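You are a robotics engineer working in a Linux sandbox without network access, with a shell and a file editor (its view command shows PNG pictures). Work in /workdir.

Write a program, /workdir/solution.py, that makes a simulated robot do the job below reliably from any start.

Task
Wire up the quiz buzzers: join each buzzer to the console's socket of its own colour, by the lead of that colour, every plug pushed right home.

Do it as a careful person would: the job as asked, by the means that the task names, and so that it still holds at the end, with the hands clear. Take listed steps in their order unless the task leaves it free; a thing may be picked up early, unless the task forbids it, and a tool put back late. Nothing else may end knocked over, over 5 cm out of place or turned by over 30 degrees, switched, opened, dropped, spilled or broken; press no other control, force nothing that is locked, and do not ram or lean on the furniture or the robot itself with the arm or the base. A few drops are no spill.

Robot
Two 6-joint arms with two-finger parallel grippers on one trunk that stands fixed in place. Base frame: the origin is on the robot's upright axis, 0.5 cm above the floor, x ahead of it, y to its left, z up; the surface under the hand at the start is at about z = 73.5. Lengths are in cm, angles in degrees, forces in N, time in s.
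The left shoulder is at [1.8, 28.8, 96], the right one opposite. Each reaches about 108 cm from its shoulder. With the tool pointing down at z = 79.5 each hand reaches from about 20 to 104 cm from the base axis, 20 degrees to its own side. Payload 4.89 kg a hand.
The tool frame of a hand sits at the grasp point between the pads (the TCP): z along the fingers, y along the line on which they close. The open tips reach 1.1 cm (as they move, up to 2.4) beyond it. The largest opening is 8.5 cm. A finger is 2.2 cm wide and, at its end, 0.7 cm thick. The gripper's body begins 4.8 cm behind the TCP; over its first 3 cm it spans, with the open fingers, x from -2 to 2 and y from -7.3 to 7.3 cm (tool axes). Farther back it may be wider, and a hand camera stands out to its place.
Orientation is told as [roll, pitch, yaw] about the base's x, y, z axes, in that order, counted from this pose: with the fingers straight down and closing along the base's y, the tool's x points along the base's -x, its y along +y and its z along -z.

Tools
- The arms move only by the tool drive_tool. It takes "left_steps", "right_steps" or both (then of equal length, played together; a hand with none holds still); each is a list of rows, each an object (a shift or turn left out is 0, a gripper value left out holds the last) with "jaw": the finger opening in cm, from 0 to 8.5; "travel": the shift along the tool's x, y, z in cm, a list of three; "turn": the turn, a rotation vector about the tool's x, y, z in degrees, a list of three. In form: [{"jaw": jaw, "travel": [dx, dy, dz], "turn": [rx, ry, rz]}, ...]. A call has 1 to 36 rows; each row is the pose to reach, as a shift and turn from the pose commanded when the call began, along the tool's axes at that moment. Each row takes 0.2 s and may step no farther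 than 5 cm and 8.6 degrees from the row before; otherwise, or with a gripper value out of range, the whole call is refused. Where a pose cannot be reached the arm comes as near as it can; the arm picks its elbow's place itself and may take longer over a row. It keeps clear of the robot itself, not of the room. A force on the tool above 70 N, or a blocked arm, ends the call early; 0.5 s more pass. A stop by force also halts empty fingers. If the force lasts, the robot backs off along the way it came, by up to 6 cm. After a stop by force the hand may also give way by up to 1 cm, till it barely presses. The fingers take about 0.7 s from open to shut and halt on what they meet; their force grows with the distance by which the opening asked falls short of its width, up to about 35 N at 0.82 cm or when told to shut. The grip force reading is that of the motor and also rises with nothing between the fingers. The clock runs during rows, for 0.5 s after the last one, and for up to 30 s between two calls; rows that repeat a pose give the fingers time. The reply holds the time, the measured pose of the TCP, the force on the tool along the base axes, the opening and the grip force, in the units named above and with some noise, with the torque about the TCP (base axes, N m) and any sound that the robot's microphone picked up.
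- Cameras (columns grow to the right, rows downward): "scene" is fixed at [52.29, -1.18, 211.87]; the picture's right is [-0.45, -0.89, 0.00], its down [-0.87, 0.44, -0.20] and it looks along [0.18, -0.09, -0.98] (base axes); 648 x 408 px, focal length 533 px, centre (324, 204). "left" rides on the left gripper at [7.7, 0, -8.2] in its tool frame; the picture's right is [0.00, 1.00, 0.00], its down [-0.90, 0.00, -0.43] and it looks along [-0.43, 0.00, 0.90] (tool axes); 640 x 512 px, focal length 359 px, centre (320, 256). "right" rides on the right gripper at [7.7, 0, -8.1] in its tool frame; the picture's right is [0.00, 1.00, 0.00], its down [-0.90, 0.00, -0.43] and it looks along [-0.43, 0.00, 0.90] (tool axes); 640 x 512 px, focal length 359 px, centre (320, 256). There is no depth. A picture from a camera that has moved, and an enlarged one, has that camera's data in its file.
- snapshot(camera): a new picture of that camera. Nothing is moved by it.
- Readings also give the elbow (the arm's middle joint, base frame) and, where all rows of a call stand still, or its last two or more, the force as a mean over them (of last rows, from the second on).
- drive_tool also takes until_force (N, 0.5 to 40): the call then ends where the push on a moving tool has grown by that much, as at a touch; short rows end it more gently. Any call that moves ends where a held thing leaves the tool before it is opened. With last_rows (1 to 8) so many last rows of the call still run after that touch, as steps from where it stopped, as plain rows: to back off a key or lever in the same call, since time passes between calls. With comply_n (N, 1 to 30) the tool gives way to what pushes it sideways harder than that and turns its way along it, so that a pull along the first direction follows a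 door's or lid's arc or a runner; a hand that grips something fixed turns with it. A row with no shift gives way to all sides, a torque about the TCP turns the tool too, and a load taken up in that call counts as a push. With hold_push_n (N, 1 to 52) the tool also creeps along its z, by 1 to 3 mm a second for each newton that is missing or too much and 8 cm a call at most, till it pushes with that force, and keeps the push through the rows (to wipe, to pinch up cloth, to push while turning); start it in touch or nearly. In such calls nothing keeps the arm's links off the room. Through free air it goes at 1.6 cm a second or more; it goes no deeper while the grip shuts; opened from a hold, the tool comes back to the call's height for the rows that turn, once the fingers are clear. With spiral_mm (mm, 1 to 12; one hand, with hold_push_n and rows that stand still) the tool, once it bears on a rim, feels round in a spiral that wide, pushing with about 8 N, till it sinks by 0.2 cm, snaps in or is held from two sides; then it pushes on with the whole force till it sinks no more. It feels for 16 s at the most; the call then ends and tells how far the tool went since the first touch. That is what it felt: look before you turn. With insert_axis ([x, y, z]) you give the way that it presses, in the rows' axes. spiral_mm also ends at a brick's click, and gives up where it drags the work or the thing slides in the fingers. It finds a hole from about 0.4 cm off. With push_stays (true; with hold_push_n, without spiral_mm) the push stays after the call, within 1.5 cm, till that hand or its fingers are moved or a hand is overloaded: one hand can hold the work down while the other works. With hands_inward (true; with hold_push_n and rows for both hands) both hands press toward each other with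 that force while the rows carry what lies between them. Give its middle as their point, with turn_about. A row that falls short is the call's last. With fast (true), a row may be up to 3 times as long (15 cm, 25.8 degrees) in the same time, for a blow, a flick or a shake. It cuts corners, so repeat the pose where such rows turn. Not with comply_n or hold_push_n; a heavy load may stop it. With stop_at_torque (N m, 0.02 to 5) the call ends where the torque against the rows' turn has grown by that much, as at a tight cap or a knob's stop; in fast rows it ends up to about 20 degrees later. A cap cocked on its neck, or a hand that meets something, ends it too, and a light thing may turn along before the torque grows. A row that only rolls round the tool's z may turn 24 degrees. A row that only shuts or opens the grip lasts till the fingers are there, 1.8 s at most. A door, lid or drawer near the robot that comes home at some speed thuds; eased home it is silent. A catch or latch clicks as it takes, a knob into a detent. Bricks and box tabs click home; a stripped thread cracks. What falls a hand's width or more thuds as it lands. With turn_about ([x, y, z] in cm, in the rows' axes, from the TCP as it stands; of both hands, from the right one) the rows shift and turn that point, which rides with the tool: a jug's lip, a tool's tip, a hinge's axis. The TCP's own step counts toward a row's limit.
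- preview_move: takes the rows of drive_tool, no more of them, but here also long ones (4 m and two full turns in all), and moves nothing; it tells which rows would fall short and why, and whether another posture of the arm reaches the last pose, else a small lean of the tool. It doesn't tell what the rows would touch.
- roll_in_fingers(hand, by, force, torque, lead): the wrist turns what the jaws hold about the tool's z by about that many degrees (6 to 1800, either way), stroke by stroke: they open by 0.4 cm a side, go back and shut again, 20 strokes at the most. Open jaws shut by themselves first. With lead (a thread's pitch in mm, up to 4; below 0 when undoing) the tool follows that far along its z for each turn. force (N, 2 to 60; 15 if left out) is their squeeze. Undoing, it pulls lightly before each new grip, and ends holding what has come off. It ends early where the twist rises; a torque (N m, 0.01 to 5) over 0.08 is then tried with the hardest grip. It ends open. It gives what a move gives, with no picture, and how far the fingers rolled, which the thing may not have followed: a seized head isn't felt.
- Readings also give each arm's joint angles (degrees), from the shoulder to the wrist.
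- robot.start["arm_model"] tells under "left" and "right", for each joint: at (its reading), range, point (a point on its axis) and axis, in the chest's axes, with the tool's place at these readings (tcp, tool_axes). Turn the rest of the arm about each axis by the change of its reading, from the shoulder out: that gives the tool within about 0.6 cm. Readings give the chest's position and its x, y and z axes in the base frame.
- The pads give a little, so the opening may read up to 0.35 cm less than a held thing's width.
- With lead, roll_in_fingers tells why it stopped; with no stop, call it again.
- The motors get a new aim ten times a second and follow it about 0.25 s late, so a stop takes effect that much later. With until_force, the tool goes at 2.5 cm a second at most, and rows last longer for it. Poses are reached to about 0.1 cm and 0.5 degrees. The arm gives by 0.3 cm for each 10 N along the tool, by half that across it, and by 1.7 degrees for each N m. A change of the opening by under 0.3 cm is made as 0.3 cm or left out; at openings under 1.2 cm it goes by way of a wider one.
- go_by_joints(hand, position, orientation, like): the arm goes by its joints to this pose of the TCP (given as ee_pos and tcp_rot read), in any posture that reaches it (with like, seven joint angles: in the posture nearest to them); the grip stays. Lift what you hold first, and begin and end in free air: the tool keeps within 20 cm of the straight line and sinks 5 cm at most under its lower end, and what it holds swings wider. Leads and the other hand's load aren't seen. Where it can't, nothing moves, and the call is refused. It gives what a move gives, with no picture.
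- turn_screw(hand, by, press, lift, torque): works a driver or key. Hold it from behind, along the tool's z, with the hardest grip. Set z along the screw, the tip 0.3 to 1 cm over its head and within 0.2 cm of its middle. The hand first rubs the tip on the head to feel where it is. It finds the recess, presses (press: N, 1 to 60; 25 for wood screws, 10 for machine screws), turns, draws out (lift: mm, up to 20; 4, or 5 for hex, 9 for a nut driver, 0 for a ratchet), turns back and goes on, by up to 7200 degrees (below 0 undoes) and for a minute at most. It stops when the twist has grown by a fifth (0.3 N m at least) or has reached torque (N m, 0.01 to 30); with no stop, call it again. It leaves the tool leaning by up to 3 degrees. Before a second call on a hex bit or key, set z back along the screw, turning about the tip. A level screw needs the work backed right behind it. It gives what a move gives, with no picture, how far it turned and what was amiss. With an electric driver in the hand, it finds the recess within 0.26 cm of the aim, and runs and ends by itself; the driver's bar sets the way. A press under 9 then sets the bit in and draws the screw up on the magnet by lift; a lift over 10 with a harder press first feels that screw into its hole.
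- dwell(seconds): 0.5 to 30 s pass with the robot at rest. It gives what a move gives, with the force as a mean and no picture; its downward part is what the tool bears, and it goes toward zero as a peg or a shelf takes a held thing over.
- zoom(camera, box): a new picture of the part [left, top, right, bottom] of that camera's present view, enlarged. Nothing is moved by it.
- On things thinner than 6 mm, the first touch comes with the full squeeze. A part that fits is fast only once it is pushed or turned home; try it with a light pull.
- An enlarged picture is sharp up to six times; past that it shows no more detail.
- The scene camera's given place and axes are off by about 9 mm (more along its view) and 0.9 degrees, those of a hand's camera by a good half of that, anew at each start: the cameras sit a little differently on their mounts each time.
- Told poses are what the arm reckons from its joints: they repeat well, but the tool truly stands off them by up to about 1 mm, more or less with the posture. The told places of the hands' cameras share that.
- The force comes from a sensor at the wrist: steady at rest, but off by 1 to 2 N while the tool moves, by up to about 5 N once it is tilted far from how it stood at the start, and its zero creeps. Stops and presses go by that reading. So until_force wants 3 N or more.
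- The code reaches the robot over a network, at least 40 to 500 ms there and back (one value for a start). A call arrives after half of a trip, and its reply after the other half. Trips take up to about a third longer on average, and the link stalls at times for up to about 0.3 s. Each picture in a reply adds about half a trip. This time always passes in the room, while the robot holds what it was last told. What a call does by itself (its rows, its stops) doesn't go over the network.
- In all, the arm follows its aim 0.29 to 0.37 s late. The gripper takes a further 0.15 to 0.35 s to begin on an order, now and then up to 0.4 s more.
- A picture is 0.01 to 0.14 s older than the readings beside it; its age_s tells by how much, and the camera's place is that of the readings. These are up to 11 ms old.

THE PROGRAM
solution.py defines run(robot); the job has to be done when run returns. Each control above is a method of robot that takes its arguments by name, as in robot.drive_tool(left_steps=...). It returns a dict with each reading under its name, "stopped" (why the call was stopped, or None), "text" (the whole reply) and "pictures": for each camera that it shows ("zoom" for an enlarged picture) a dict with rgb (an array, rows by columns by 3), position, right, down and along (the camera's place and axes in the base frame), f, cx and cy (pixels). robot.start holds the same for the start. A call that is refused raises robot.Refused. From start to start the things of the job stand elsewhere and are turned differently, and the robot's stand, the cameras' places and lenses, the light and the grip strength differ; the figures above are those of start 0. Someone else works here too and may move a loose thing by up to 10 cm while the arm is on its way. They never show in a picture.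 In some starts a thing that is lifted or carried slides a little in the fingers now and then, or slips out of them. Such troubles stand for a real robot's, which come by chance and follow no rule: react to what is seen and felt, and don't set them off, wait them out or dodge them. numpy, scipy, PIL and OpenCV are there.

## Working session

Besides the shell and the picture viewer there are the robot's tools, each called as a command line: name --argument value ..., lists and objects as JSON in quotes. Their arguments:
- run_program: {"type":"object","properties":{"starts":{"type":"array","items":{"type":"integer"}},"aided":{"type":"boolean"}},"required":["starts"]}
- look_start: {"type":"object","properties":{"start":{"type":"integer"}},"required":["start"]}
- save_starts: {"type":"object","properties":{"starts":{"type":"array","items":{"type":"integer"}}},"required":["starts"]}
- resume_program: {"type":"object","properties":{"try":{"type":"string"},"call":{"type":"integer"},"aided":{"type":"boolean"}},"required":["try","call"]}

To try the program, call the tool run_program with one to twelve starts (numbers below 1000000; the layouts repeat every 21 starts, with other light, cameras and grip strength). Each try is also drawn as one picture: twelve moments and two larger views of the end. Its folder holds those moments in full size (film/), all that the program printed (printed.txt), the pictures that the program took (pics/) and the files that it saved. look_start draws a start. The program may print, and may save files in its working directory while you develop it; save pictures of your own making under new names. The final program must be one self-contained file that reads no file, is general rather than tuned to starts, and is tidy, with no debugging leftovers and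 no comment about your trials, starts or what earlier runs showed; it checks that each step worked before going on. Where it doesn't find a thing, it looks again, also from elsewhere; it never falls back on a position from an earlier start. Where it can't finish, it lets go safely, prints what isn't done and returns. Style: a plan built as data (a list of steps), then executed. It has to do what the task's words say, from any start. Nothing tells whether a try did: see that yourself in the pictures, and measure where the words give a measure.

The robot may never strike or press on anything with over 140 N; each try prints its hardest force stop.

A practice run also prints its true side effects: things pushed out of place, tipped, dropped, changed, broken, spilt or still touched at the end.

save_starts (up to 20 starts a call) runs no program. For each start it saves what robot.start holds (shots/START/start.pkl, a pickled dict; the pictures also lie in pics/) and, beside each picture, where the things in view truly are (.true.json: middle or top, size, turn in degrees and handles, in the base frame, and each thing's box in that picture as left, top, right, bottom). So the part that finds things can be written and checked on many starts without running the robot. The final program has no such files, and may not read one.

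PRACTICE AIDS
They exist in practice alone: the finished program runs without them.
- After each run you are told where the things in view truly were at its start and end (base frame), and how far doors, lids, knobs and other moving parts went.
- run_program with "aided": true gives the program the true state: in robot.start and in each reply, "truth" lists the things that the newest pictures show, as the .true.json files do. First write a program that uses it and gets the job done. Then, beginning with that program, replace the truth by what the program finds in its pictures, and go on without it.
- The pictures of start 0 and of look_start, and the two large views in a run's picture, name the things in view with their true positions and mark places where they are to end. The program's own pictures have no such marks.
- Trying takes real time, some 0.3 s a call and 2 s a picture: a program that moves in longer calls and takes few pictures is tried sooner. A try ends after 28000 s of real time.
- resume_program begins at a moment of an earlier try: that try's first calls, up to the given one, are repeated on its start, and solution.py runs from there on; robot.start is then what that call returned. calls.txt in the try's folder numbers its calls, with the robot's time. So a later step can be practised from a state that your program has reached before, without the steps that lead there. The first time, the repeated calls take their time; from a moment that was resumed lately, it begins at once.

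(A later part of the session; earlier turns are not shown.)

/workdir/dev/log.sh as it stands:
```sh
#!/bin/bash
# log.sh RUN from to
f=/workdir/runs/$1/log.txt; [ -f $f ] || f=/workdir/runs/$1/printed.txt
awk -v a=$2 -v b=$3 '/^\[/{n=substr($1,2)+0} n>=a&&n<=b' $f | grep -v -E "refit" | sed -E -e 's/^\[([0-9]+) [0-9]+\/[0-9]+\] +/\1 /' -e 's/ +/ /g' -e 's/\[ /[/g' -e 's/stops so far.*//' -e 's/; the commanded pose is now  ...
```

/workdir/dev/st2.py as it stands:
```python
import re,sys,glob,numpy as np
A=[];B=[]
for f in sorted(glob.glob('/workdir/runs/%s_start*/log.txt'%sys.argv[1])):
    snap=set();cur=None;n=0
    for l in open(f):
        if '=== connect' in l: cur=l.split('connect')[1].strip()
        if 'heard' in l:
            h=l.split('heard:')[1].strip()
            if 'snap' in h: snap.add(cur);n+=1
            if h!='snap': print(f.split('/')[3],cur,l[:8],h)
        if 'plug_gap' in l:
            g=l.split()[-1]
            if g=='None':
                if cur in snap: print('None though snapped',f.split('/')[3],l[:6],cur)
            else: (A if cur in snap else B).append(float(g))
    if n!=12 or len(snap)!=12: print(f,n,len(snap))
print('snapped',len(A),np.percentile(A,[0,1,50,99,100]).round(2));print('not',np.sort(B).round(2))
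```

run_program --starts '[147,149,150,151,152,153,155,158,159,160,163,167]' --aided true

```text
start 147: the program ran to its end; ended at 1031 s after 353 calls; force stops 0; side effects: none; picture: runs/015_start147/film.png
truly, at the start (base frame, cm): red lead middle [69.7, -0.8, 74.6]; red jack plug middle [82.1, -0.7, 75.0], turned -98.0 degrees; red jack plug middle [81.6, -4.3, 75.0], turned -98.0 degrees; yellow lead middle [69.8, -7.4, 74.6]; yellow jack plug middle [82.1, -8.9, 75.0], turned -105.0 degrees; yellow jack plug middle [81.1, -12.3, 75.0], turned -105.0 degrees; green lead middle [73.3, 6.3, 74.6]; green jack plug middle [85.7, 5.5, 75.0], turned -102.0 degrees; green jack plug middle [85.0, 2.0, 75.0], turned -102.0 degrees; blue lead middle [74.7, -30.0, 74.7]; blue jack plug middle [86.8, -33.1, 75.0], turned -120.0 degrees; blue jack plug middle [85.0, -36.2, 75.0], turned -120.0 degrees; white lead middle [70.3, -15.0, 74.6]; white jack plug middle [82.7, -16.1, 75.0], turned -103.0 degrees; white jack plug middle [81.8, -19.6, 75.0], turned -103.0 degrees; purple lead middle [64.7, -27.1, 74.6]
truly, at the end (base frame, cm): red lead middle [80.6, 11.4, 77.2]; red jack plug middle [86.8, 25.1, 77.5], turned -102.0 degrees; red jack plug middle [90.9, -3.5, 77.5], turned -102.0 degrees; yellow lead middle [79.8, 3.9, 77.1]; yellow jack plug middle [85.4, 18.5, 77.5], turned -102.0 degrees; yellow jack plug middle [88.9, -12.9, 77.5], turned -102.0 degrees; green lead middle [76.5, 1.8, 75.9]; green jack plug middle [84.0, 11.8, 77.5], turned -102.0 degrees; green jack plug middle [89.9, -8.2, 77.5], turned -102.0 degrees; blue lead middle [71.8, -25.8, 76.1]; blue jack plug middle [87.9, -17.6, 77.5], turned -102.0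 degrees; blue jack plug middle [73.3, -38.2, 77.5], turned -102.0 degrees; white lead middle [70.9, -29.7, 76.8]; white jack plug middle [86.9, -22.3, 77.5], turned -102.0 degrees; white jack plug middle [71.8, -44.8, 77.5], turned -103.0 degrees; purple lead middle [70.0, -36.2, 76.9]
305 connect console blue - the pin did not find the hole
353 All twelve plugs are home.

start 149: the program ran to its end; ended at 977 s after 321 calls; force stops 0; side effects: none; picture: runs/015_start149/film.png
truly, at the start (base frame, cm): red lead middle [67.5, 26.8, 75.4]; red jack plug middle [79.7, 29.3, 75.6], turned -84.0 degrees; red jack plug middle [79.7, 25.6, 75.6], turned -89.0 degrees; yellow lead middle [70.1, 19.7, 75.2]; yellow jack plug middle [82.3, 21.7, 75.6], turned -89.0 degrees; yellow jack plug middle [82.3, 18.1, 75.6], turned -89.0 degrees; green lead middle [74.9, 31.4, 75.2]; green jack plug middle [85.4, 37.7, 75.6], turned -68.0 degrees; green jack plug middle [87.1, 34.4, 75.6], turned -68.0 degrees; blue lead middle [70.6, -2.6, 75.2]; blue jack plug middle [82.6, 0.6, 75.6], turned -83.0 degrees; blue jack plug middle [83.0, -3.0, 75.6], turned -83.0 degrees; white lead middle [69.8, 11.9, 75.2]; white jack plug middle [81.9, 14.4, 75.6], turned -87.0 degrees; white jack plug middle [82.1, 10.8, 75.6], turned -87.0 degrees; purple lead middle [71.2, 4.8, 75.2]
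truly, at the end (base frame, cm): red lead middle [74.0, 40.5, 77.8]; red jack plug middle [76.0, 55.5, 78.1], turned -85.0 degrees; yellow lead middle [75.5, 33.0, 77.7]; yellow jack plug middle [76.6, 48.7, 78.1], turned -84.0 degrees; yellow jack plug middle [89.2, 19.7, 78.1], turned -85.0 degrees; green lead middle [72.9, 30.1, 76.4]; green jack plug middle [77.2, 41.9, 78.1], turned -85.0 degrees; green jack plug middle [88.7, 24.5, 78.1], turned -85.0 degrees; blue lead middle [76.0, 3.6, 76.5]; blue jack plug middle [89.6, 14.9, 78.1], turned -85.0 degrees; blue jack plug middle [81.7, -9.1, 78.1], turned -85.0 degrees; white lead middle [76.9, -2.3, 77.1]; white jack plug middle [90.0, 10.1, 78.1], turned -85.0 degrees; white jack plug middle [82.3, -15.8, 78.1], turned -85.0 degrees; purple lead middle [78.1, -8.1, 77.5]; purple jack plug middle [90.4, 5.3, 78.1], turned -84.0 degrees
121 connect console green - the plug is not home
321 All twelve plugs are home.

start 150: the program ran to its end; ended at 1036 s after 320 calls; force stops 0; side effects: none; picture: runs/015_start150/film.png
truly, at the start (base frame, cm): red lead middle [69.9, 3.2, 75.1]; red jack plug middle [82.2, 3.2, 75.5], turned -98.0 degrees; red jack plug middle [81.7, -0.4, 75.5], turned -98.0 degrees; yellow lead middle [71.4, -4.4, 75.1]; yellow jack plug middle [83.8, -4.5, 75.5], turned -99.0 degrees; yellow jack plug middle [83.2, -8.1, 75.5], turned -99.0 degrees; green lead middle [73.9, 10.9, 75.1]; green jack plug middle [86.3, 10.1, 75.5], turned -102.0 degrees; green jack plug middle [85.5, 6.6, 75.5], turned -102.0 degrees; blue lead middle [78.3, -25.1, 75.1]; blue jack plug middle [89.4, -30.3, 75.5], turned -123.0 degrees; blue jack plug middle [87.6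, -33.5, 75.5], turned -124.0 degrees; white lead middle [65.8, -10.9, 75.1]; white jack plug middle [78.2, -11.3, 75.5], turned -100.0 degrees; white jack plug middle [77.5, -14.9, 75.5], turned -100.0 degrees; purple lead middle [71.0, -18.3, 75.3]
truly, at the end (base frame, cm): red lead middle [80.6, 15.2, 77.7]; red jack plug middle [86.1, 29.3, 78.0], turned -99.0 degrees; yellow lead middle [80.2, 7.7, 77.5]; yellow jack plug middle [85.1, 22.6, 78.0], turned -99.0 degrees; yellow jack plug middle [90.2, -8.6, 77.9], turned -99.0 degrees; green lead middle [77.0, 5.5, 76.3]; green jack plug middle [84.0, 15.9, 78.0], turned -99.0 degrees; blue lead middle [73.5, -21.0, 76.4]; blue jack plug middle [89.5, -13.3, 78.0], turned -99.0 degrees; blue jack plug middle [75.9, -34.6, 78.0], turned -99.0 degrees; white lead middle [73.0, -26.8, 77.0]; white jack plug middle [88.7, -18.1, 78.0], turned -99.0 degrees; white jack plug middle [74.9, -41.4, 78.0], turned -99.0 degrees; purple lead middle [72.7, -32.8, 77.4]; purple jack plug middle [88.0, -22.8, 78.0], turned -99.0 degrees; purple jack plug middle [73.8, -48.1, 78.0], turned -99.0 degrees
320 All twelve plugs are home.

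start 151: the program ran to its end; ended at 1057 s after 335 calls; force stops 0; side effects: none; picture: runs/015_start151/film.png
truly, at the start (base frame, cm): red lead middle [67.1, -14.6, 74.2]; red jack plug middle [79.5, -14.7, 74.6], turned -99.0 degrees; red jack plug middle [78.9, -18.3, 74.6], turned -99.0 degrees; yellow lead middle [66.5, -20.8, 74.2]; yellow jack plug middle [78.8, -22.1, 74.6], turned -105.0 degrees; yellow jack plug middle [77.9, -25.6, 74.6], turned -105.0 degrees; green lead middle [71.0, -6.9, 74.2]; green jack plug middle [83.3, -8.5, 74.6], turned -106.0 degrees; green jack plug middle [82.3, -11.9, 74.6], turned -106.0 degrees; blue lead middle [73.2, -48.9, 77.8]; blue jack plug middle [84.2, -49.9, 74.6], turned -106.0 degrees; blue jack plug middle [83.2, -53.4, 74.6], turned -106.0 degrees; white lead middle [64.3, -27.2, 74.2]; white jack plug middle [76.6, -29.0, 74.6], turned -107.0 degrees; white jack plug middle [75.6, -32.4, 74.6], turned -107.0 degrees; purple lead middle [59.4, -36.8, 74.2]
truly, at the end (base frame, cm): red lead middle [77.6, -2.2, 76.8]; red jack plug middle [84.4, 11.3, 77.0], turned -104.0 degrees; red jack plug middle [87.2, -17.5, 77.0], turned -105.0 degrees; yellow lead middle [76.4, -9.6, 76.6]; yellow jack plug middle [82.7, 4.7, 77.0], turned -104.0 degrees; yellow jack plug middle [84.8, -26.8, 77.0], turned -105.0 degrees; green lead middle [73.0, -11.5, 75.4]; green jack plug middle [81.0, -1.8, 77.0], turned -104.0 degrees; green jack plug middle [86.0, -22.1, 77.0], turned -105.0 degrees; blue lead middle [66.6, -37.5, 76.4]; blue jack plug middle [83.6, -31.4, 77.0], turned -104.0 degrees; blue jack plug middle [68.0, -51.3, 77.0], turned -105.0 degrees; white lead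 middle [67.4, -42.2, 77.0]; white jack plug middle [82.4, -36.1, 77.0], turned -105.0 degrees; white jack plug middle [66.3, -57.9, 77.0], turned -105.0 degrees; purple lead middle [65.1, -49.3, 76.8]
280 connect console blue - the lead was caught on its way
335 All twelve plugs are home.

start 152: the program ran to its end; ended at 1172 s after 407 calls; force stops 0; side effects: none; picture: runs/015_start152/film.png
truly, at the start (base frame, cm): red lead middle [65.7, 6.6, 73.9]; red jack plug middle [77.6, 9.6, 74.3], turned -84.0 degrees; red jack plug middle [78.0, 6.0, 74.3], turned -84.0 degrees; yellow lead middle [68.1, 1.1, 74.0]; yellow jack plug middle [81.0, 2.1, 74.3], turned -92.0 degrees; yellow jack plug middle [79.5, -1.5, 74.3], turned -89.0 degrees; green lead middle [82.4, 16.8, 73.9]; green jack plug middle [93.3, 23.0, 74.3], turned -78.0 degrees; green jack plug middle [94.0, 19.5, 74.3], turned -78.0 degrees; blue lead middle [76.0, -18.9, 74.0]; blue jack plug middle [88.3, -20.6, 74.3], turned -104.0 degrees; blue jack plug middle [87.3, -23.9, 74.3], turned -108.0 degrees; white lead middle [65.9, -5.4, 73.9]; white jack plug middle [77.9, -4.7, 74.3], turned -96.0 degrees; white jack plug middle [78.2, -8.5, 74.3], turned -99.0 degrees; purple lead middle [71.3, -15.0, 74.0]
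truly, at the end (base frame, cm): red lead middle [75.3, 21.2, 76.3]; red jack plug middle [78.3, 36.0, 76.8], turned -89.0 degrees; red jack plug middle [88.7, 9.0, 76.8], turned -90.0 degrees; yellow lead middle [76.1, 13.7, 76.2]; yellow jack plug middle [78.4, 29.2, 76.8], turned -89.0 degrees; yellow jack plug middle [88.9, -0.6, 76.8], turned -90.0 degrees; green lead middle [74.1, 10.2, 75.1]; green jack plug middle [78.5, 22.4, 76.8], turned -89.0 degrees; green jack plug middle [88.8, 4.2, 76.8], turned -89.0 degrees; blue lead middle [75.4, -16.4, 76.0]; blue jack plug middle [88.9, -5.4, 76.8], turned -89.0 degrees; blue jack plug middle [79.3, -28.7, 76.8], turned -90.0 degrees; white lead middle [75.1, -21.4, 75.5]; white jack plug middle [89.0, -10.2, 76.8], turned -89.0 degrees; white jack plug middle [79.4, -35.5, 76.8], turned -90.0 degrees; purple lead middle [75.6, -27.7, 76.0]
284 connect console blue - the fingers did not close on the lead
297 connect console blue - the lead was caught on its way
311 connect console blue - the lead was caught on its way
354 connect console blue - the plug does not come to lie in the open
407 All twelve plugs are home.

start 153: the program ran to its end; ended at 1037 s after 322 calls; force stops 0; side effects: none; picture: runs/015_start153/film.png
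truly, at the start (base frame, cm): red lead middle [70.0, -11.4, 73.3]; red jack plug middle [82.4, -10.5, 73.7], turned -95.0 degrees; red jack plug middle [82.1, -14.1, 73.7], turned -95.0 degrees; yellow lead middle [69.7, -16.8, 73.3]; yellow jack plug middle [82.1, -17.7, 73.7], turned -103.0 degrees; yellow jack plug middle [81.3, -21.2, 73.7], turned -103.0 degrees; green lead middle [72.9, -2.7, 73.3]; green jack plug middle [85.2, -3.6, 73.7], turned -103.0 degrees; green jack plug middle [84.4, -7.1, 73.7], turned -103.0 degrees; blue lead middle [65.4, -37.2, 73.3]; blue jack plug middle [77.7, -38.7, 73.7], turned -105.0 degrees; blue jack plug middle [76.7, -42.1, 73.7], turned -105.0 degrees; white lead middle [68.4, -23.7, 73.3]; white jack plug middle [80.8, -24.9, 73.7], turned -104.0 degrees; white jack plug middle [79.9, -28.3, 73.7], turned -104.0 degrees; purple lead middle [68.0, -30.4, 73.3]
truly, at the end (base frame, cm): red lead middle [80.2, 2.3, 75.9]; red jack plug middle [86.6, 16.0, 76.2], turned -102.0 degrees; red jack plug middle [90.3, -12.7, 76.2], turned -103.0 degrees; yellow lead middle [79.3, -5.2, 75.8]; yellow jack plug middle [85.1, 9.3, 76.2], turned -102.0 degrees; yellow jack plug middle [88.2, -22.1, 76.2], turned -103.0 degrees; green lead middle [75.9, -7.2, 74.6]; green jack plug middle [83.6, 2.7, 76.2], turned -103.0 degrees; green jack plug middle [89.3, -17.4, 76.2], turned -103.0 degrees; blue lead middle [70.8, -33.4, 74.6]; blue jack plug middle [87.2, -26.8, 76.2], turned -103.0 degrees; blue jack plug middle [72.3, -47.2, 76.2], turned -103.0 degrees; white lead middle [69.8, -39.3, 75.2]; white jack plug middle [86.1, -31.5, 76.2], turned -103.0 degrees; white jack plug middle [70.8, -53.9, 76.2], turned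 -103.0 degrees; purple lead middle [69.2, -45.2, 75.6]
322 All twelve plugs are home.

start 155: the program ran to its end; ended at 1002 s after 302 calls; force stops 0; side effects: none; picture: runs/015_start155/film.png
truly, at the start (base frame, cm): red lead middle [70.0, -5.3, 74.0]; red jack plug middle [82.3, -4.7, 74.4], turned -96.0 degrees; red jack plug middle [81.9, -8.3, 74.4], turned -96.0 degrees; yellow lead middle [69.2, -12.5, 74.0]; yellow jack plug middle [81.5, -11.9, 74.4], turned -96.0 degrees; yellow jack plug middle [81.2, -15.5, 74.4], turned -96.0 degrees; green lead middle [71.6, 2.1, 74.0]; green jack plug middle [83.9, 2.4, 74.4], turned -97.0 degrees; green jack plug middle [83.5, -1.2, 74.4], turned -97.0 degrees; blue lead middle [78.9, -37.8, 74.1]; blue jack plug middle [89.9, -40.4, 74.4], turned -95.0 degrees; blue jack plug middle [89.6, -44.0, 74.4], turned -95.0 degrees; white lead middle [67.1, -20.0, 74.0]; white jack plug middle [79.5, -19.5, 74.4], turned -96.0 degrees; white jack plug middle [79.1, -23.1, 74.4], turned -96.0 degrees; purple lead middle [65.0, -26.9, 74.0]
truly, at the end (base frame, cm): red lead middle [77.3, 7.7, 76.6]; red jack plug middle [82.0, 22.0, 76.9], turned -95.0 degrees; red jack plug middle [89.2, -6.0, 76.9], turned -96.0 degrees; yellow lead middle [77.3, 0.1, 76.5]; yellow jack plug middle [81.3, 15.3, 76.9], turned -95.0 degrees; yellow jack plug middle [88.2, -15.6, 76.9], turned -97.0 degrees; green lead middle [74.2, -2.3, 75.3]; green jack plug middle [80.6, 8.5, 76.9], turned -96.0 degrees; green jack plug middle [88.7, -10.8, 76.9], turned -96.0 degrees; blue lead middle [72.6, -27.9, 75.4]; blue jack plug middle [87.7, -20.4, 76.9], turned -96.0 degrees; blue jack plug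 middle [75.4, -42.4, 76.9], turned -96.0 degrees; white lead middle [72.0, -34.7, 75.9]; white jack plug middle [87.2, -25.1, 76.9], turned -96.0 degrees; white jack plug middle [74.7, -49.2, 76.9], turned -96.0 degrees; purple lead middle [72.1, -40.8, 76.3]
302 All twelve plugs are home.

start 158: the program ran to its end; ended at 884 s after 292 calls; force stops 0; side effects: none; picture: runs/015_start158/film.png
truly, at the start (base frame, cm): red lead middle [65.6, -26.0, 75.1]; red jack plug middle [76.7, -31.5, 75.5], turned -125.0 degrees; red jack plug middle [74.6, -34.4, 75.5], turned -125.0 degrees; yellow lead middle [62.7, -32.2, 75.1]; yellow jack plug middle [73.4, -38.2, 75.5], turned -128.0 degrees; yellow jack plug middle [71.2, -41.1, 75.5], turned -128.0 degrees; green lead middle [75.3, -27.6, 75.1]; green jack plug middle [86.2, -30.0, 75.5], turned -90.0 degrees; green jack plug middle [86.2, -33.6, 75.5], turned -90.0 degrees; blue lead middle [48.0, -46.3, 75.1]; blue jack plug middle [58.1, -53.5, 75.5], turned -134.0 degrees; blue jack plug middle [55.6, -56.1, 75.5], turned -134.0 degrees; white lead middle [58.4, -37.1, 75.1]; white jack plug middle [69.1, -43.4, 75.5], turned -129.0 degrees; white jack plug middle [66.8, -46.2, 75.5], turned -129.0 degrees; purple lead middle [53.8, -43.5, 75.1]
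truly, at the end (base frame, cm): red lead middle [80.1, -19.2, 77.5]; red jack plug middle [91.9, -9.8, 78.0], turned -128.0 degrees; red jack plug middle [83.0, -37.3, 78.0], turned -128.0 degrees; yellow lead middle [76.3, -25.9, 77.6]; yellow jack plug middle [87.7, -15.1, 78.0], turned -128.0 degrees; yellow jack plug middle [77.1, -44.9, 78.0], turned -128.0 degrees; green lead middle [72.9, -25.6, 76.4]; green jack plug middle [83.5, -20.5, 78.0], turned -128.0 degrees; green jack plug middle [80.1, -41.1, 78.0], turned -128.0 degrees; blue lead middle [56.4, -47.7, 76.4]; blue jack plug middle [74.1, -48.7, 78.0], turned -128.0 degrees; blue jack plug middle [52.0, -60.8, 77.9], turned -128.0 degrees; white lead middle [53.1, -52.5, 77.0]; white jack plug middle [71.2, -52.5, 78.0], turned -128.0 degrees; white jack plug middle [47.8, -66.1, 78.0], turned -128.0 degrees; purple lead middle [50.0, -57.6, 77.3]
292 All twelve plugs are home.

start 159: the program ran to its end; ended at 1039 s after 321 calls; force stops 0; side effects: none; picture: runs/015_start159/film.png
truly, at the start (base frame, cm): red lead middle [68.8, 25.7, 73.7]; red jack plug middle [80.5, 28.8, 74.0], turned -83.0 degrees; red jack plug middle [81.4, 25.4, 74.0], turned -84.0 degrees; yellow lead middle [71.1, 18.1, 73.6]; yellow jack plug middle [82.8, 22.2, 74.0], turned -79.0 degrees; yellow jack plug middle [83.5, 18.7, 74.0], turned -79.0 degrees; green lead middle [71.1, 30.8, 73.8]; green jack plug middle [82.5, 35.6, 74.0], turned -75.0 degrees; green jack plug middle [83.2, 33.0, 74.0], turned -72.0 degrees; blue lead middle [68.5, -3.4, 73.6]; blue jack plug middle [80.4, 0.1, 74.0], turned -82.0 degrees; blue jack plug middle [80.9, -3.4, 74.0], turned -82.0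 degrees; white lead middle [73.5, 12.5, 73.6]; white jack plug middle [85.5, 15.6, 74.0], turned -84.0 degrees; white jack plug middle [85.9, 12.0, 74.0], turned -84.0 degrees; purple lead middle [75.3, 6.1, 73.6]
truly, at the end (base frame, cm): red lead middle [77.0, 40.8, 75.2]; red jack plug middle [78.4, 56.0, 76.5], turned -84.0 degrees; red jack plug middle [91.1, 30.0, 76.5], turned -84.0 degrees; yellow lead middle [78.4, 33.5, 75.8]; yellow jack plug middle [79.1, 49.3, 76.5], turned -84.0 degrees; yellow jack plug middle [92.1, 20.5, 76.5], turned -84.0 degrees; green lead middle [81.2, 33.2, 76.7]; green jack plug middle [79.8, 42.5, 76.5], turned -84.0 degrees; green jack plug middle [91.6, 25.2, 76.5], turned -84.0 degrees; blue lead middle [79.1, 4.1, 74.9]; blue jack plug middle [92.6, 15.7, 76.5], turned -84.0 degrees; blue jack plug middle [85.0, -8.4, 76.4], turned -84.0 degrees; white lead middle [80.1, -1.6, 75.5]; white jack plug middle [93.1, 10.9, 76.5], turned -84.0 degrees; white jack plug middle [85.7, -15.2, 76.5], turned -85.0 degrees; purple lead middle [81.4, -7.5, 75.9]
321 All twelve plugs are home.

start 160: the program ran to its end; ended at 990 s after 308 calls; force stops 0; side effects: none; picture: runs/015_start160/film.png
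truly, at the start (base frame, cm): red lead middle [71.5, -5.9, 74.7]; red jack plug middle [83.8, -6.5, 75.1], turned -101.0 degrees; red jack plug middle [83.1, -10.0, 75.1], turned -101.0 degrees; yellow lead middle [66.1, -12.3, 74.7]; yellow jack plug middle [78.5, -12.4, 75.1], turned -99.0 degrees; yellow jack plug middle [77.9, -15.9, 75.1], turned -99.0 degrees; green lead middle [71.7, 1.6, 74.7]; green jack plug middle [84.1, 1.1, 75.1], turned -100.0 degrees; green jack plug middle [83.4, -2.4, 75.1], turned -100.0 degrees; blue lead middle [78.3, -35.3, 75.2]; blue jack plug middle [89.3, -41.4, 75.1], turned -137.0 degrees; blue jack plug middle [86.7, -43.9, 75.1], turned -137.0 degrees; white lead middle [69.0, -18.7, 74.7]; white jack plug middle [81.3, -19.9, 75.1], turned -104.0 degrees; white jack plug middle [80.5, -23.4, 75.1], turned -104.0 degrees; purple lead middle [68.0, -35.4, 74.7]
truly, at the end (base frame, cm): red lead middle [80.1, 6.3, 77.3]; red jack plug middle [86.2, 20.2, 77.6], turned -101.0 degrees; red jack plug middle [90.6, -8.5, 77.6], turned -102.0 degrees; yellow lead middle [79.3, -1.2, 77.2]; yellow jack plug middle [84.8, 13.5, 77.6], turned -101.0 degrees; yellow jack plug middle [88.7, -17.8, 77.6], turned -102.0 degrees; green lead middle [76.1, -3.3, 76.0]; green jack plug middle [83.5, 6.8, 77.6], turned -101.0 degrees; green jack plug middle [89.6, -13.2, 77.6], turned -102.0 degrees; blue lead middle [71.5, -29.9, 76.0]; blue jack plug middle [87.7, -22.6, 77.6], turned -102.0 degrees; blue jack plug middle [73.3, -43.3, 77.6], turned -102.0 degrees; white lead middle [70.7, -35.4, 76.5]; white jack plug middle [86.8, -27.3, 77.6], turned -101.0 degrees; white jack plug middle [72.0, -50.0, 77.6], turned -102.0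 degrees; purple lead middle [70.1, -41.3, 76.9]
153 connect console yellow - the plug is not home
308 All twelve plugs are home.

start 163: the program ran to its end; ended at 990 s after 329 calls; force stops 0; side effects: none; picture: runs/015_start163/film.png
truly, at the start (base frame, cm): red lead middle [72.1, -5.0, 74.0]; red jack plug middle [84.4, -4.2, 74.4], turned -95.0 degrees; red jack plug middle [84.1, -7.8, 74.4], turned -95.0 degrees; yellow lead middle [69.5, -11.3, 74.0]; yellow jack plug middle [81.8, -11.4, 74.4], turned -99.0 degrees; yellow jack plug middle [81.3, -14.9, 74.4], turned -99.0 degrees; green lead middle [72.0, 1.9, 74.0]; green jack plug middle [84.3, 2.5, 74.4], turned -96.0 degrees; green jack plug middle [84.0, -1.1, 74.4], turned -96.0 degrees; blue lead middle [78.7, -34.0, 74.0]; blue jack plug middle [90.5, -38.0, 74.4], turned -131.0 degrees; blue jack plug middle [88.1, -40.7, 74.4], turned -131.0 degrees; white lead middle [69.9, -20.8, 74.0]; white jack plug middle [82.1, -18.7, 74.4], turned -89.0 degrees; white jack plug middle [82.2, -22.3, 74.4], turned -89.0 degrees; purple lead middle [66.9, -30.9, 74.0]
truly, at the end (base frame, cm): red lead middle [78.6, 7.7, 76.5]; red jack plug middle [83.3, 22.1, 76.8], turned -95.0 degrees; red jack plug middle [90.5, -6.0, 76.8], turned -96.0 degrees; yellow lead middle [78.6, 0.1, 76.4]; yellow jack plug middle [82.6, 15.3, 76.8], turned -95.0 degrees; yellow jack plug middle [89.6, -15.5, 76.8], turned -96.0 degrees; green lead middle [75.6, -2.3, 75.2]; green jack plug middle [81.9, 8.5, 76.8], turned -95.0 degrees; green jack plug middle [90.0, -10.7, 76.8], turned -96.0 degrees; blue lead middle [73.6, -29.4, 75.2]; blue jack plug middle [89.1, -20.3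, 76.8], turned -96.0 degrees; blue jack plug middle [76.9, -42.4, 76.8], turned -96.0 degrees; white lead middle [73.4, -34.8, 75.7]; white jack plug middle [88.6, -25.1, 76.8], turned -96.0 degrees; white jack plug middle [76.2, -49.2, 76.8], turned -96.0 degrees; purple lead middle [73.5, -40.8, 76.2]
159 connect console yellow - the plug is not home
329 All twelve plugs are home.

start 167: the program ran to its end; ended at 1066 s after 338 calls; force stops 0; side effects: none; picture: runs/015_start167/film.png
truly, at the start (base frame, cm): red lead middle [67.5, 9.6, 75.0]; red jack plug middle [79.8, 10.6, 75.4], turned -94.0 degrees; red jack plug middle [79.6, 7.0, 75.4], turned -94.0 degrees; yellow lead middle [65.7, 1.4, 75.0]; yellow jack plug middle [78.0, 2.9, 75.4], turned -92.0 degrees; yellow jack plug middle [77.9, -0.7, 75.4], turned -92.0 degrees; green lead middle [67.2, 15.4, 75.0]; green jack plug middle [79.4, 17.8, 75.4], turned -87.0 degrees; green jack plug middle [79.6, 14.2, 75.4], turned -87.0 degrees; blue lead middle [69.0, -20.7, 75.0]; blue jack plug middle [81.1, -18.2, 75.4], turned -87.0 degrees; blue jack plug middle [81.3, -21.8, 75.4], turned -87.0 degrees; white lead middle [68.7, -5.5, 75.0]; white jack plug middle [81.0, -3.8, 75.4], turned -90.0 degrees; white jack plug middle [81.0, -7.3, 75.4], turned -90.0 degrees; purple lead middle [82.8, -21.3, 75.5]
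truly, at the end (base frame, cm): red lead middle [74.8, 22.6, 77.4]; red jack plug middle [78.3, 37.3, 77.9], turned -90.0 degrees; red jack plug middle [88.1, 10.0, 77.9], turned -91.0 degrees; yellow lead middle [75.8, 14.9, 77.5]; yellow jack plug middle [78.2, 30.5, 77.9], turned -90.0 degrees; yellow jack plug middle [88.0, 0.4, 77.9], turned -90.0 degrees; green lead middle [72.8, 12.4, 76.2]; green jack plug middle [78.2, 23.7, 77.8], turned -90.0 degrees; green jack plug middle [88.0, 5.2, 77.8], turned -91.0 degrees; blue lead middle [75.3, -16.2, 76.6]; blue jack plug middle [88.0, -4.4, 77.8], turned -90.0 degrees; blue jack plug middle [77.8, -27.5, 77.8], turned -90.0 degrees; white lead middle [73.7, -20.2, 76.8]; white jack plug middle [87.9, -9.2, 77.9], turned -90.0 degrees; white jack plug middle [77.8, -34.3, 77.9], turned -91.0 degrees; purple lead middle [74.9, -25.2, 77.6]
294 connect console blue - the plug is not home
305 connect console blue - the plug is not home
338 All twelve plugs are home.
```

```bash
cd /workdir/dev && python3 st2.py 015; sh log.sh 015_start147 250 330 170 | grep -v "look "
```

```text
015_start167 ('buzzer', 'blue') [159 506 thud
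snapped 276 [-0.17 -0.16  0.    0.11  0.12]
not [0.22 0.23 0.73 0.77 0.81 0.88 1.1  1.21]
251 r 3 {until: 7} [-17.19 -32.44 5.18] [0. -18.4 -0.1] F [0. 0.3 0.2] w 1.44 
251 best_fit [0.24 -0. -0.17 -0.95 0.28] 0.62
251 aim (buzzer, white) [0. -0.06 -0.01] [-15.95 -32.44 2.99 -1.11 0.21] bite 1.20
252 r 16 {until: 7} [-14.18 -32.39 5.41] [0. -16.9 -0.3] F [-5.1 -0.6 0.5] w 1.44 
253 r 23 {until: 40} [-11.99 -32.41 5.25] [-0.1 -15.4 -0.2] F [-27.2 -2.2 0.1] w 1.44 heard: snap
254 r 2 [-11.99 -32.41 5.24] [-0.1 -16. -0.2] F [-15.7 -2.8 -2.1] w 1.44 
255 r 1 [-11.99 -32.41 5.25] [-0.1 -16. -0.2] F [-0.2 0.5 0.1] w 2.28 
256 r 2 {until: 7} [-13.79 -32.4 12.56] [0.1 -16.7 -0.2] F [-0.1 0.6 -0.9] w 2.28 
257 r 1 {until: 7} [-12.22 -31.63 14.4 ] [0. -15.5 -0.2] F [-0.7 0.8 0.4] w 8.53 
258 plug_gap white [-9.99 -32.39 3.2 ] 0.006258908778075778
258 === connect (console, white)
259 r 6 {until: 7} [-17.35 -16.35 26.85] [-0.3 0.2 0. ] F [-0.3 1.2 -0.4] w 8.53 
260 best_grasp (console, white) right [-16.53 -15.76 0.7 0. 41.28] behind 0.0 tc 0.0 (True, -0.3, 0.7, 0, 2.2, 18, 0, 0) cost -0.0
261 r 4 [-10.62 -14.94 12.91] [0.2 0.1 0.1] F [-1. 1.6 0. ] w 8.53 
262 best_grasp (console, white) right [-16.55 -15.78 0.7 -0. 41.34] behind 0.0 tc 0.0 (True, -0.3, 0.7, 0, 2.2, 18, 0, 0) cost -0.0
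263 r 9 [-18.55 -17.55 7.98] [0. -18.3 41.2] F [-0.1 0.7 0.9] w 2.16 
264 best_fit [-0. 0.01 0.01 0.09 -0.27] 0.77
265 r 12 {until: 4} [-17.29 -16.38 2.69] [-0.1 -17.8 41.2] F [0.2 0.8 0.1] w 2.16 
266 r 1 [-17.29 -16.38 2.7 ] [-0.1 -17.8 41.2] F [0.3 0.4 0.2] w 1.44 
267 r 19 {until: 7} [-7.14 -7.29 5.2 ] [0.2 -17.7 -0.3] F [-0.4 0.9 -0.3] w 1.44 
268 best_fit [-0.12 -0.01 0.06 1.35 0.45] 0.75
268 aim (console, white) [0. -0.03 0.01] [-6.32 -7.3 3.28 1.54 0.24] bite 2.15
269 r 16 {until: 7} [-3.99 -7.21 5.04] [-0.1 -19.1 -0.2] F [4.7 1.2 -0.9] w 1.44 stopped in row 16 : FORCE
270 r 24 {until: 40} [-2.09 -7.17 5.12] [-0.3 -17.8 -0.2] F [-30.2 -3.9 2.9] w 1.44 heard: snap
271 r 2 [-2.07 -7.19 5.1 ] [-0.1 -18.5 -0.2] F [-14.6 -0.5 1.4] w 1.44 
272 r 1 [-2.08 -7.2 5.1 ] [-0.1 -18.4 -0.2] F [-0.6 0.2 -0.4] w 2.28 
273 r 2 {until: 7} [-4.26 -7.15 12.41] [0.1 -19.1 -0.2] F [0.2 0.8 -0.3] w 2.28 
274 r 1 {until: 7} [-2.18 -6.53 14.36] [-0.2 -15.3 -0.2] F [-0.1 0.6 0.3] w 8.53 
275 plug_gap white [0. -7.2 3.2] 0.017720916048580948
275 === connect (console, blue)
276 r 6 {until: 7} [-17.39 -16.26 26.95] [0. -0.2 -0.1] F [-0. 1.4 -0.7] w 8.53 
277 best_grasp (console, blue) right [-10.78 -18.68 0.7 -0. 32.48] behind 0.0 tc 0.0 (True, -0.7, 0.7, 0, 1.9, 18, 0, 0) cost 4.9
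278 r 5 [-4.87 -17.92 12.74] [-0.1 0.3 0. ] F [-0.8 1.6 -0.2] w 8.53 
279 best_grasp (console, blue) right [-10.95 -18.66 0.7 -0. 31.03] behind 0.0 tc 0.0 (True, -0.3, 0.7, 0, 2.2, 18, 0, 0) cost 4.5
280 r 8 [-13.34 -20.11 7.96] [0.2 -17.9 31. ] F [-0.2 1.2 0.2] w 2.24 
281 best_fit [0. 0.02 0.21 8.71 -0.11] 0.70
282 r 12 {until: 4} [-11.45 -18.96 3.13] [-0.3 -9.4 31. ] F [-0.3 1.4 1. ] w 2.24 stopped in row 12 : FORCE
283 r 1 [-11.45 -18.97 3.17] [-0.3 -9.5 31. ] F [0.5 1. 1.1] w 1.44 
284 r 21 {until: 7} [-7.15 -2.46 5.33] [0.2 -18.2 0.2] F [0. 0.4 -0.3] w 1.44 
285 best_fit [-0.7 -0.1 0.21 -2.14 -2.18] 0.70
285 aim (console, blue) [0. -0.04 -0.01] [-6.92 -2.55 3.39 -2.12 -1.89] bite 2.30
286 r 18 {until: 7} [-4.25 -2.35 5.21] [0.1 -15.9 1.7] F [-0.3 0.9 -1. ] w 1.44 stopped in row 15 : FORCE
287 r 5 [-6.3 -2.31 5.09] [0.1 -16.1 2.3] F [0.2 0.6 -0.8] w 1.44 
288 best_fit [-0.2 -0.01 0.18 -0.13 0.48] 0.70
288 aim (console, blue) [0. 0. 0.] [-6.34 -2.42 3.32 -0.16 0.66] bite 2.20
289 r 16 {until: 7} [-4.42 -2.36 4.96] [0. -15.9 1.6] F [-0.2 0.1 -0.2] w 1.44 stopped in row 10 : FORCE
290 r 4 [-6.2 -2.23 4.98] [-0. -16. 1.7] F [0.3 0.7 -0.1] w 1.44 
291 best_fit [-0.03 -0. 0.04 -1.13 -0.05] 0.71
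291 aim (console, blue) [0. 0. 0.] [-6.27 -2.34 3.26 -1.2 -0.02] bite 2.15
292 r 16 {until: 7} [-4.26 -2.37 5.17] [-0. -14.6 1.6] F [-0.8 0. 0.1] w 1.44 stopped in row 10 : FORCE
293 r 4 [-6.07 -2.2 5.16] [0.4 -14.9 1.5] F [0.1 0.7 -0.4] w 1.44 
294 best_fit [0.01 -0. -0.03 0.93 -0.08] 0.70
294 aim (console, blue) [0. 0. 0.] [-6.17 -2.3 3.41 0.84 -0.2 ] bite 2.15
295 r 16 {until: 7} [-5.06 -2.28 4.71] [0.2 -16. 2.1] F [0.1 0.4 -0.2] w 1.44 stopped in row 6 : FORCE
296 r 3 [-6.16 -2.35 4.64] [-0.3 -15.6 1.7] F [0.3 1.2 -0.2] w 1.44 
297 best_fit [0.02 0. -0.01 -0.66 0.13] 0.69
297 aim (console, blue) [0. 0. 0.] [-6.22 -2.47 2.89 -0.54 -0.06] bite 2.20
298 r 16 {until: 7} [-5.04 -2.07 4.92] [0.4 -15.2 1.5] F [-1.2 0.2 -0.9] w 1.44 stopped in row 6 : FORCE
299 r 3 [-6.07 -2.01 5.09] [-0.1 -15. 1.7] F [0.4 0.6 -0.7] w 1.44 
300 best_fit [-0.09 -0. 0.09 -0.22 0.32] 0.69
300 aim (console, blue) [0. 0. 0.] [-6.24 -2.12 3.42 -0.15 0.31] bite 2.10
301 r 17 {until: 7} [-4.39 -2.54 4.8 ] [-0.1 -14.8 1.8] F [-0.7 0.6 0.1] w 1.4 stopped in row 11 : FORCE
302 r 4 [-6.05 -2.49 4.9 ] [0.4 -15.1 1.2] F [0. 0.8 -0.5] w 1.4 
303 r 6 {until: 7} [-9.79 -1.95 3.33] [0.2 -14.4 1.2] F [-0.2 0.5 -0.5] w 1.4 
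304 r 2 {until: 4} [-9.77 -1.96 3.18] [0.2 -14.4 1.2] F [-0.2 0.7 0.6] w 1.4 stopped in row 2 : FORCE
305 r 1 [-9.79 -1.95 3.22] [0.2 -14.4 1.2] F [-0.7 1.2 1. ] w 2.2 
305 !!! connect console blue - the pin did not find the hole
305 === connect (console, blue)
306 r 3 {until: 7} [-12.21 -2.05 12.47] [0.2 -14.4 1.2] F [-0.1 1.2 -0.1] w 2.2 
307 r 3 {until: 7} [-2.22 -1.68 14.31] [-0. -15.1 -0.1] F [-0.6 1.1 -0.3] w 8.48 
308 plug_gap blue [0. -2.4 3.2] None
309 r 4 {until: 7} [-4.67 -2.42 13.21] [-0.3 -18.1 24.9] F [-0.2 0.6 0.1] w 8.48 
310 plug_gap blue [0. -2.4 3.2] None
311 r 8 {until: 7} [-4.15 -1.04 13.14] [0.3 -17.8 -24.9] F [-0.3 0.4 -0.6] w 8.48 
312 plug_gap blue [0. -2.4 3.2] None
313 r 7 {until: 7} [-17.4 -16.25 26.97] [-0.2 0.1 -0.2] F [-0.2 1.3 -0.6] w 8.48 
314 best_grasp (console, blue) right [-8.38 -1.49 0.7 -0. 45.11] behind 0.0 tc 0.0 (True, -0.3, 0.7, 0, 2.2, 18, 0, 0) cost -0.0
315 r 7 [-2.55 -0.7 12.85] [0.1 0. -0.1] F [0.1 0.6 -0.1] w 8.48 
316 best_grasp (console, blue) right [-8.4 -1.51 0.7 -0. 44.15] behind 0.0 tc 0.0 (True, -0.3, 0.7, 0, 2.2, 18, 0, 0) cost -0.0
317 r 9 [-10.24 -3.45 8.02] [-0. -17.9 44.2] F [0.2 0.6 0.4] w 2.24 
318 best_fit [0.02 0.02 0.01 0.02 0.17] 0.72
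319 r 12 {until: 4} [-9.03 -2.17 2.75] [-0. -17.9 44.1] F [-0.2 0.4 0.3] w 2.24 
320 r 1 [-9.04 -2.15 2.7 ] [-0. -17.9 44.1] F [0.2 0.6 0.3] w 1.44 
321 r 16 {until: 7} [-7.18 -2.41 5.18] [0.1 -18. 0.1] F [-0. 1.4 -0.5] w 1.44 
322 best_fit [0.01 -0.01 -0.03 -0.06 0.37] 0.72
322 aim (console, blue) [0. -0.04 -0.04] [-6.25 -2.41 3.17 -0.14 0.53] bite 1.85
323 r 16 {until: 7} [-3.98 -2.41 5.17] [0.1 -18.1 -0.3] F [4. 1.8 -2.2] w 1.44 stopped in row 16 : FORCE
324 r 23 {until: 40} [-2.05 -2.38 5.03] [-0.1 -16.7 -0.2] F [-24.1 -1.3 -1.1] w 1.44 heard: snap
325 r 2 [-2.04 -2.38 5. ] [-0.1 -17.1 -0.2] F [-13. -0.1 -1.7] w 1.44 
326 r 1 [-2.04 -2.39 5.01] [-0.1 -17.1 -0.2] F [-0.6 0.8 -0.5] w 2.28 
327 r 2 {until: 7} [-4. -2.41 12.65] [0.1 -17.8 -0.2] F [-0.4 0.7 -0.8] w 2.28 
328 r 1 {until: 7} [-2.29 -1.68 14.32] [-0.4 -15.1 -0.1] F [-0.1 0.7 -0.8] w 8.48 
329 plug_gap blue [0. -2.4 3.2] 0.008222044766182268
329 === connect (buzzer, purple)
330 r 10 {until: 7} [-12.17 -38.47 14.13] [0.4 -15.1 -0.2] F [0.2 1.2 0.2] w 8.48 
```

```bash
cd /workdir/dev && sh log.sh 015_start167 272 318 170 | grep -v "look "; cat pick.py
```

```text
272 r 1 [-1.87 -7.27 5.18] [0. -17.1 0.1] F [0.7 -0.1 -1. ] w 2.28 
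273 r 2 {until: 7} [-3.85 -7.31 12.59] [0.1 -17.8 -0. ] F [0.3 0.4 -1. ] w 2.28 
274 r 1 {until: 7} [-2.75 -7.54 15.78] [0.2 -14.8 0.1] F [-0.9 -0.3 -1.8] w 8.52 
275 plug_gap white [0. -7.2 3.2] -0.11538167109446662
275 === connect (console, blue)
276 r 6 {until: 7} [-17.32 -17.29 28.46] [0. -0.4 0.2] F [-0.6 0.8 -0.5] w 8.52 
277 best_grasp (console, blue) right [-10.57 -13.65 0.7 -0. 63.15] behind 0.0 tc 0.0 (True, -0.7, 0.7, 0, 1.9, 18, 0, 0) cost 6.2
278 r 5 [-4.79 -14.03 14.31] [-0.2 0.5 -0.2] F [-0.7 0.1 -0.8] w 8.52 
279 best_grasp (console, blue) right [-10.64 -13.67 0.7 -0. 60.87] behind 0.0 tc 0.0 (True, -0.7, 0.7, 0, 2.2, 18, 0, 0) cost 4.9
280 r 12 [-12.1 -16.36 7.94] [-0.2 -18.1 61.2] F [0.7 0.6 -1.8] w 2.16 
281 best_fit [-0.02 0.05 0.3 9.36 -0.74] 0.73
282 r 13 {until: 4} [-11.13 -14.54 2.99] [0. -8.7 60. ] F [0.2 1.1 -0.5] w 2.16 
283 r 1 [-11.13 -14.54 2.99] [0. -8.7 60. ] F [-0.1 0.8 -0.6] w 1.39 
284 r 17 {until: 7} [-7.54 -2.44 5.04] [-0.1 -18.2 0.4] F [-0.4 -0.5 -1. ] w 1.39 
285 best_fit [0.13 0.08 -0.18 -6.63 0.56] 0.70
285 aim (console, blue) [0. -0.03 0.06] [-6.12 -2.36 3.06 -6.77 0.89] bite 1.75
286 r 17 {until: 7} [-4.32 -2.45 5.25] [0.3 -11.1 -0.8] F [0.1 0.5 -0.8] w 1.39 stopped in row 17 : FORCE
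287 r 24 {until: 40} [-1.48 -2.43 6.16] [0.2 -10.9 -0.8] F [-7.5 -0.5 12.9] w 0.0 
288 r 1 [-1.47 -2.43 6.15] [0.2 -11.2 -0.9] F [-3.5 -0.3 12.6] w 0.0 
289 r 1 [-1.49 -2.44 6.08] [0.2 -11.2 -0.9] F [-0.5 0.4 -1.5] w 1.27 
290 r 2 {until: 7} [-2.73 -2.47 11.74] [0.2 -11.2 -0.9] F [-0.3 0.2 -1.3] w 1.27 
291 r 2 {until: 7} [-2.7 -2.65 15.83] [-0.2 -15. 0.2] F [0.4 -0.1 -1.6] w 8.52 
292 plug_gap blue [0. -2.4 3.2] 1.0956404667938027
293 r 4 {until: 7} [-4.76 -3.59 14.63] [0. -17.9 24.9] F [0.8 0.2 -1.7] w 8.52 
294 plug_gap blue [0. -2.4 3.2] 1.2088077627349119
294 !!! connect console blue - the plug is not home
294 === connect (console, blue)
295 r 5 {until: 7} [-4.91 -2.41 9.7 ] [0.1 -18. 0.2] F [-0.6 -1.2 -1.4] w 2.23 
296 r 11 {until: 4} [-3.31 -2.43 5.05] [0.1 -18. 0.2] F [0.2 -0.8 -1.8] w 2.23 
297 r 1 [-3.32 -2.48 5.05] [-0. -18. 0.1] F [-0.2 -2.5 -1.6] w 1.44 
298 r 12 {hold_: 52} [-1.63 -2.44 4.97] [-0.5 -15.5 0.1] F [-51.7 -11.7 4.6] w 1.44 
299 r 3 [-1.67 -2.44 4.94] [-0.5 -16.5 0.2] F [-23.9 -6.1 1.7] w 1.44 
300 r 1 [-1.68 -2.44 4.94] [-0.5 -16.5 0.2] F [0.2 -0.7 -1.6] w 2.33 
301 r 2 {until: 7} [-3.34 -2.4 12.5 ] [-0.3 -18.1 0.1] F [0. -0.1 -1.8] w 2.33 
302 r 1 {until: 7} [-2.7 -2.75 15.79] [0.3 -15.2 -0. ] F [-0.6 0.5 -2.6] w 8.52 
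303 plug_gap blue [0. -2.4 3.2] 0.8096966051886083
304 r 4 {until: 7} [-4.7 -3.55 14.66] [0.1 -17.8 25. ] F [0.4 0.2 -1.4] w 8.52 
305 plug_gap blue [0. -2.4 3.2] 0.8832804861928176
305 !!! connect console blue - the plug is not home
305 === connect (console, blue)
306 r 5 {until: 7} [-4.65 -2.42 9.71] [0. -17.9 0.1] F [0.1 -1.3 -1. ] w 2.21 
307 r 11 {until: 4} [-3.05 -2.4 4.98] [0. -17.9 0.1] F [0.1 -0.2 -0.9] w 2.21 
308 r 1 [-3.06 -2.43 4.96] [-0.3 -18.3 0.2] F [-0.5 -1.8 -1.3] w 1.39 
309 r 12 {hold_: 52} [-1.61 -2.41 4.99] [-0.6 -15.6 0.1] F [-52.6 -11.8 6.6] w 1.44 heard: snap
310 r 3 [-1.64 -2.42 4.96] [-0.5 -16.6 0.1] F [-22.3 -5.1 2.4] w 1.44 
311 r 1 [-1.65 -2.41 4.83] [-0.5 -16.6 0.1] F [-0.2 -0. -0.4] w 2.33 
312 r 3 {until: 7} [-3.42 -2.39 12.53] [-0.2 -18.1 0.1] F [-0.6 -0.7 -1.3] w 2.33 
313 r 1 {until: 7} [-2.76 -2.72 15.8 ] [-0.1 -15.2 -0. ] F [0.3 0.2 -1.2] w 8.52 
314 plug_gap blue [0. -2.4 3.2] -0.15751224358839222
314 === connect (buzzer, purple)
315 r 10 {until: 7} [-12.56 -39.57 15.63] [0.3 -14.9 -0. ] F [-0.6 0.1 -1.6] w 8.52 
316 plug_gap purple [-10. -39.21 3.2 ] 0.016122823784105123
316 === connect (buzzer, white)
317 r 2 {until: 7} [-12.71 -32.71 15.78] [0.2 -14.9 -0. ] F [-0. 0.6 -1.4] w 8.52 
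318 plug_gap white [-10. -32.4 3.2] -0.04920157399587666
318 === connect (buzzer, blue)
from views import *
# pick.py cols width run:n,n run:n
ims=[];tags=[]
for a in sys.argv[3:]:
    r,ns=a.split(':');ns=eval('['+ns+']')
    V=views(r,lambda d:d['n'] in ns)
    ims+=[v.rgb for v in V.values()];tags+=['%s %d'%(r[9:],n) for n in V]
w=int(sys.argv[2]);mont(ims,'/workdir/out/a.png',int(sys.argv[1]),(w,w*4//5),tags)
```

```bash
cd /workdir/dev && python3 pick.py 3 600 015_start147:279,281,285,288,291,308 015_start167:279,285,292; grep -n "159 506" -B6 -A3 ../runs/015_start167/log.txt | cut -c1-200
```

```text
204-[153 480/794]     r 12 {'until': 4} [-12.34 -20.19   2.4 ] [ 0.3 -0.1  5.2] F [ 0.2 -0.7 -1. ] w 1.73 
205-[154 481/798]     r 1  [-12.34 -20.19   2.39] [ 0.3 -0.1  5.2] F [ 0.2 -0.7 -1. ] w 0.36 
206-[155 489/823]     r 15 {'until': 7} [-22.57 -26.04   3.52] [-0.2  0.1  0.1] F [-0.3  0.1 -0.9] w 0.36 
207-[156 491/827]     r 2 {'until': 4} [-22.55 -26.02   3.05] [-0.2  0.1  0.1] F [ 0.3 -0.1 -1.5] w 0.36 
208-[157 492/831]     r 1  [-22.55 -26.02   3.05] [-0.2  0.1  0.1] F [ 0.1 -0.2 -1.5] w 1.37 
209-[158 497/842]     r 3 {'until': 7} [-22.57 -26.07  12.48] [-0.2  0.1  0.1] F [-0.9  0.5 -1.4] w 1.37 
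210:[159 506/851]     r 5 {'until': 7} [-17.35 -17.4   28.48] [ 0.2 -0.2 -0. ] F [ 0.3  0.  -1. ] w 8.52  heard: thud
211-[160 506/852]    look view_from<search
212-[160 506/853]    best_grasp ('buzzer', 'blue') right [-15.68 -30.03   0.7    0.   -48.42] behind 0.0 tc 0.0 (True, -0.3, 0.7, 0, 2.2, 18, 0, 0) cost -0.1
213-[161 509/855]     r 6  [ -9.8  -30.34  14.35] [-0.   0.4  0.1] F [-1.2  0.6 -1. ] w 8.52 
```

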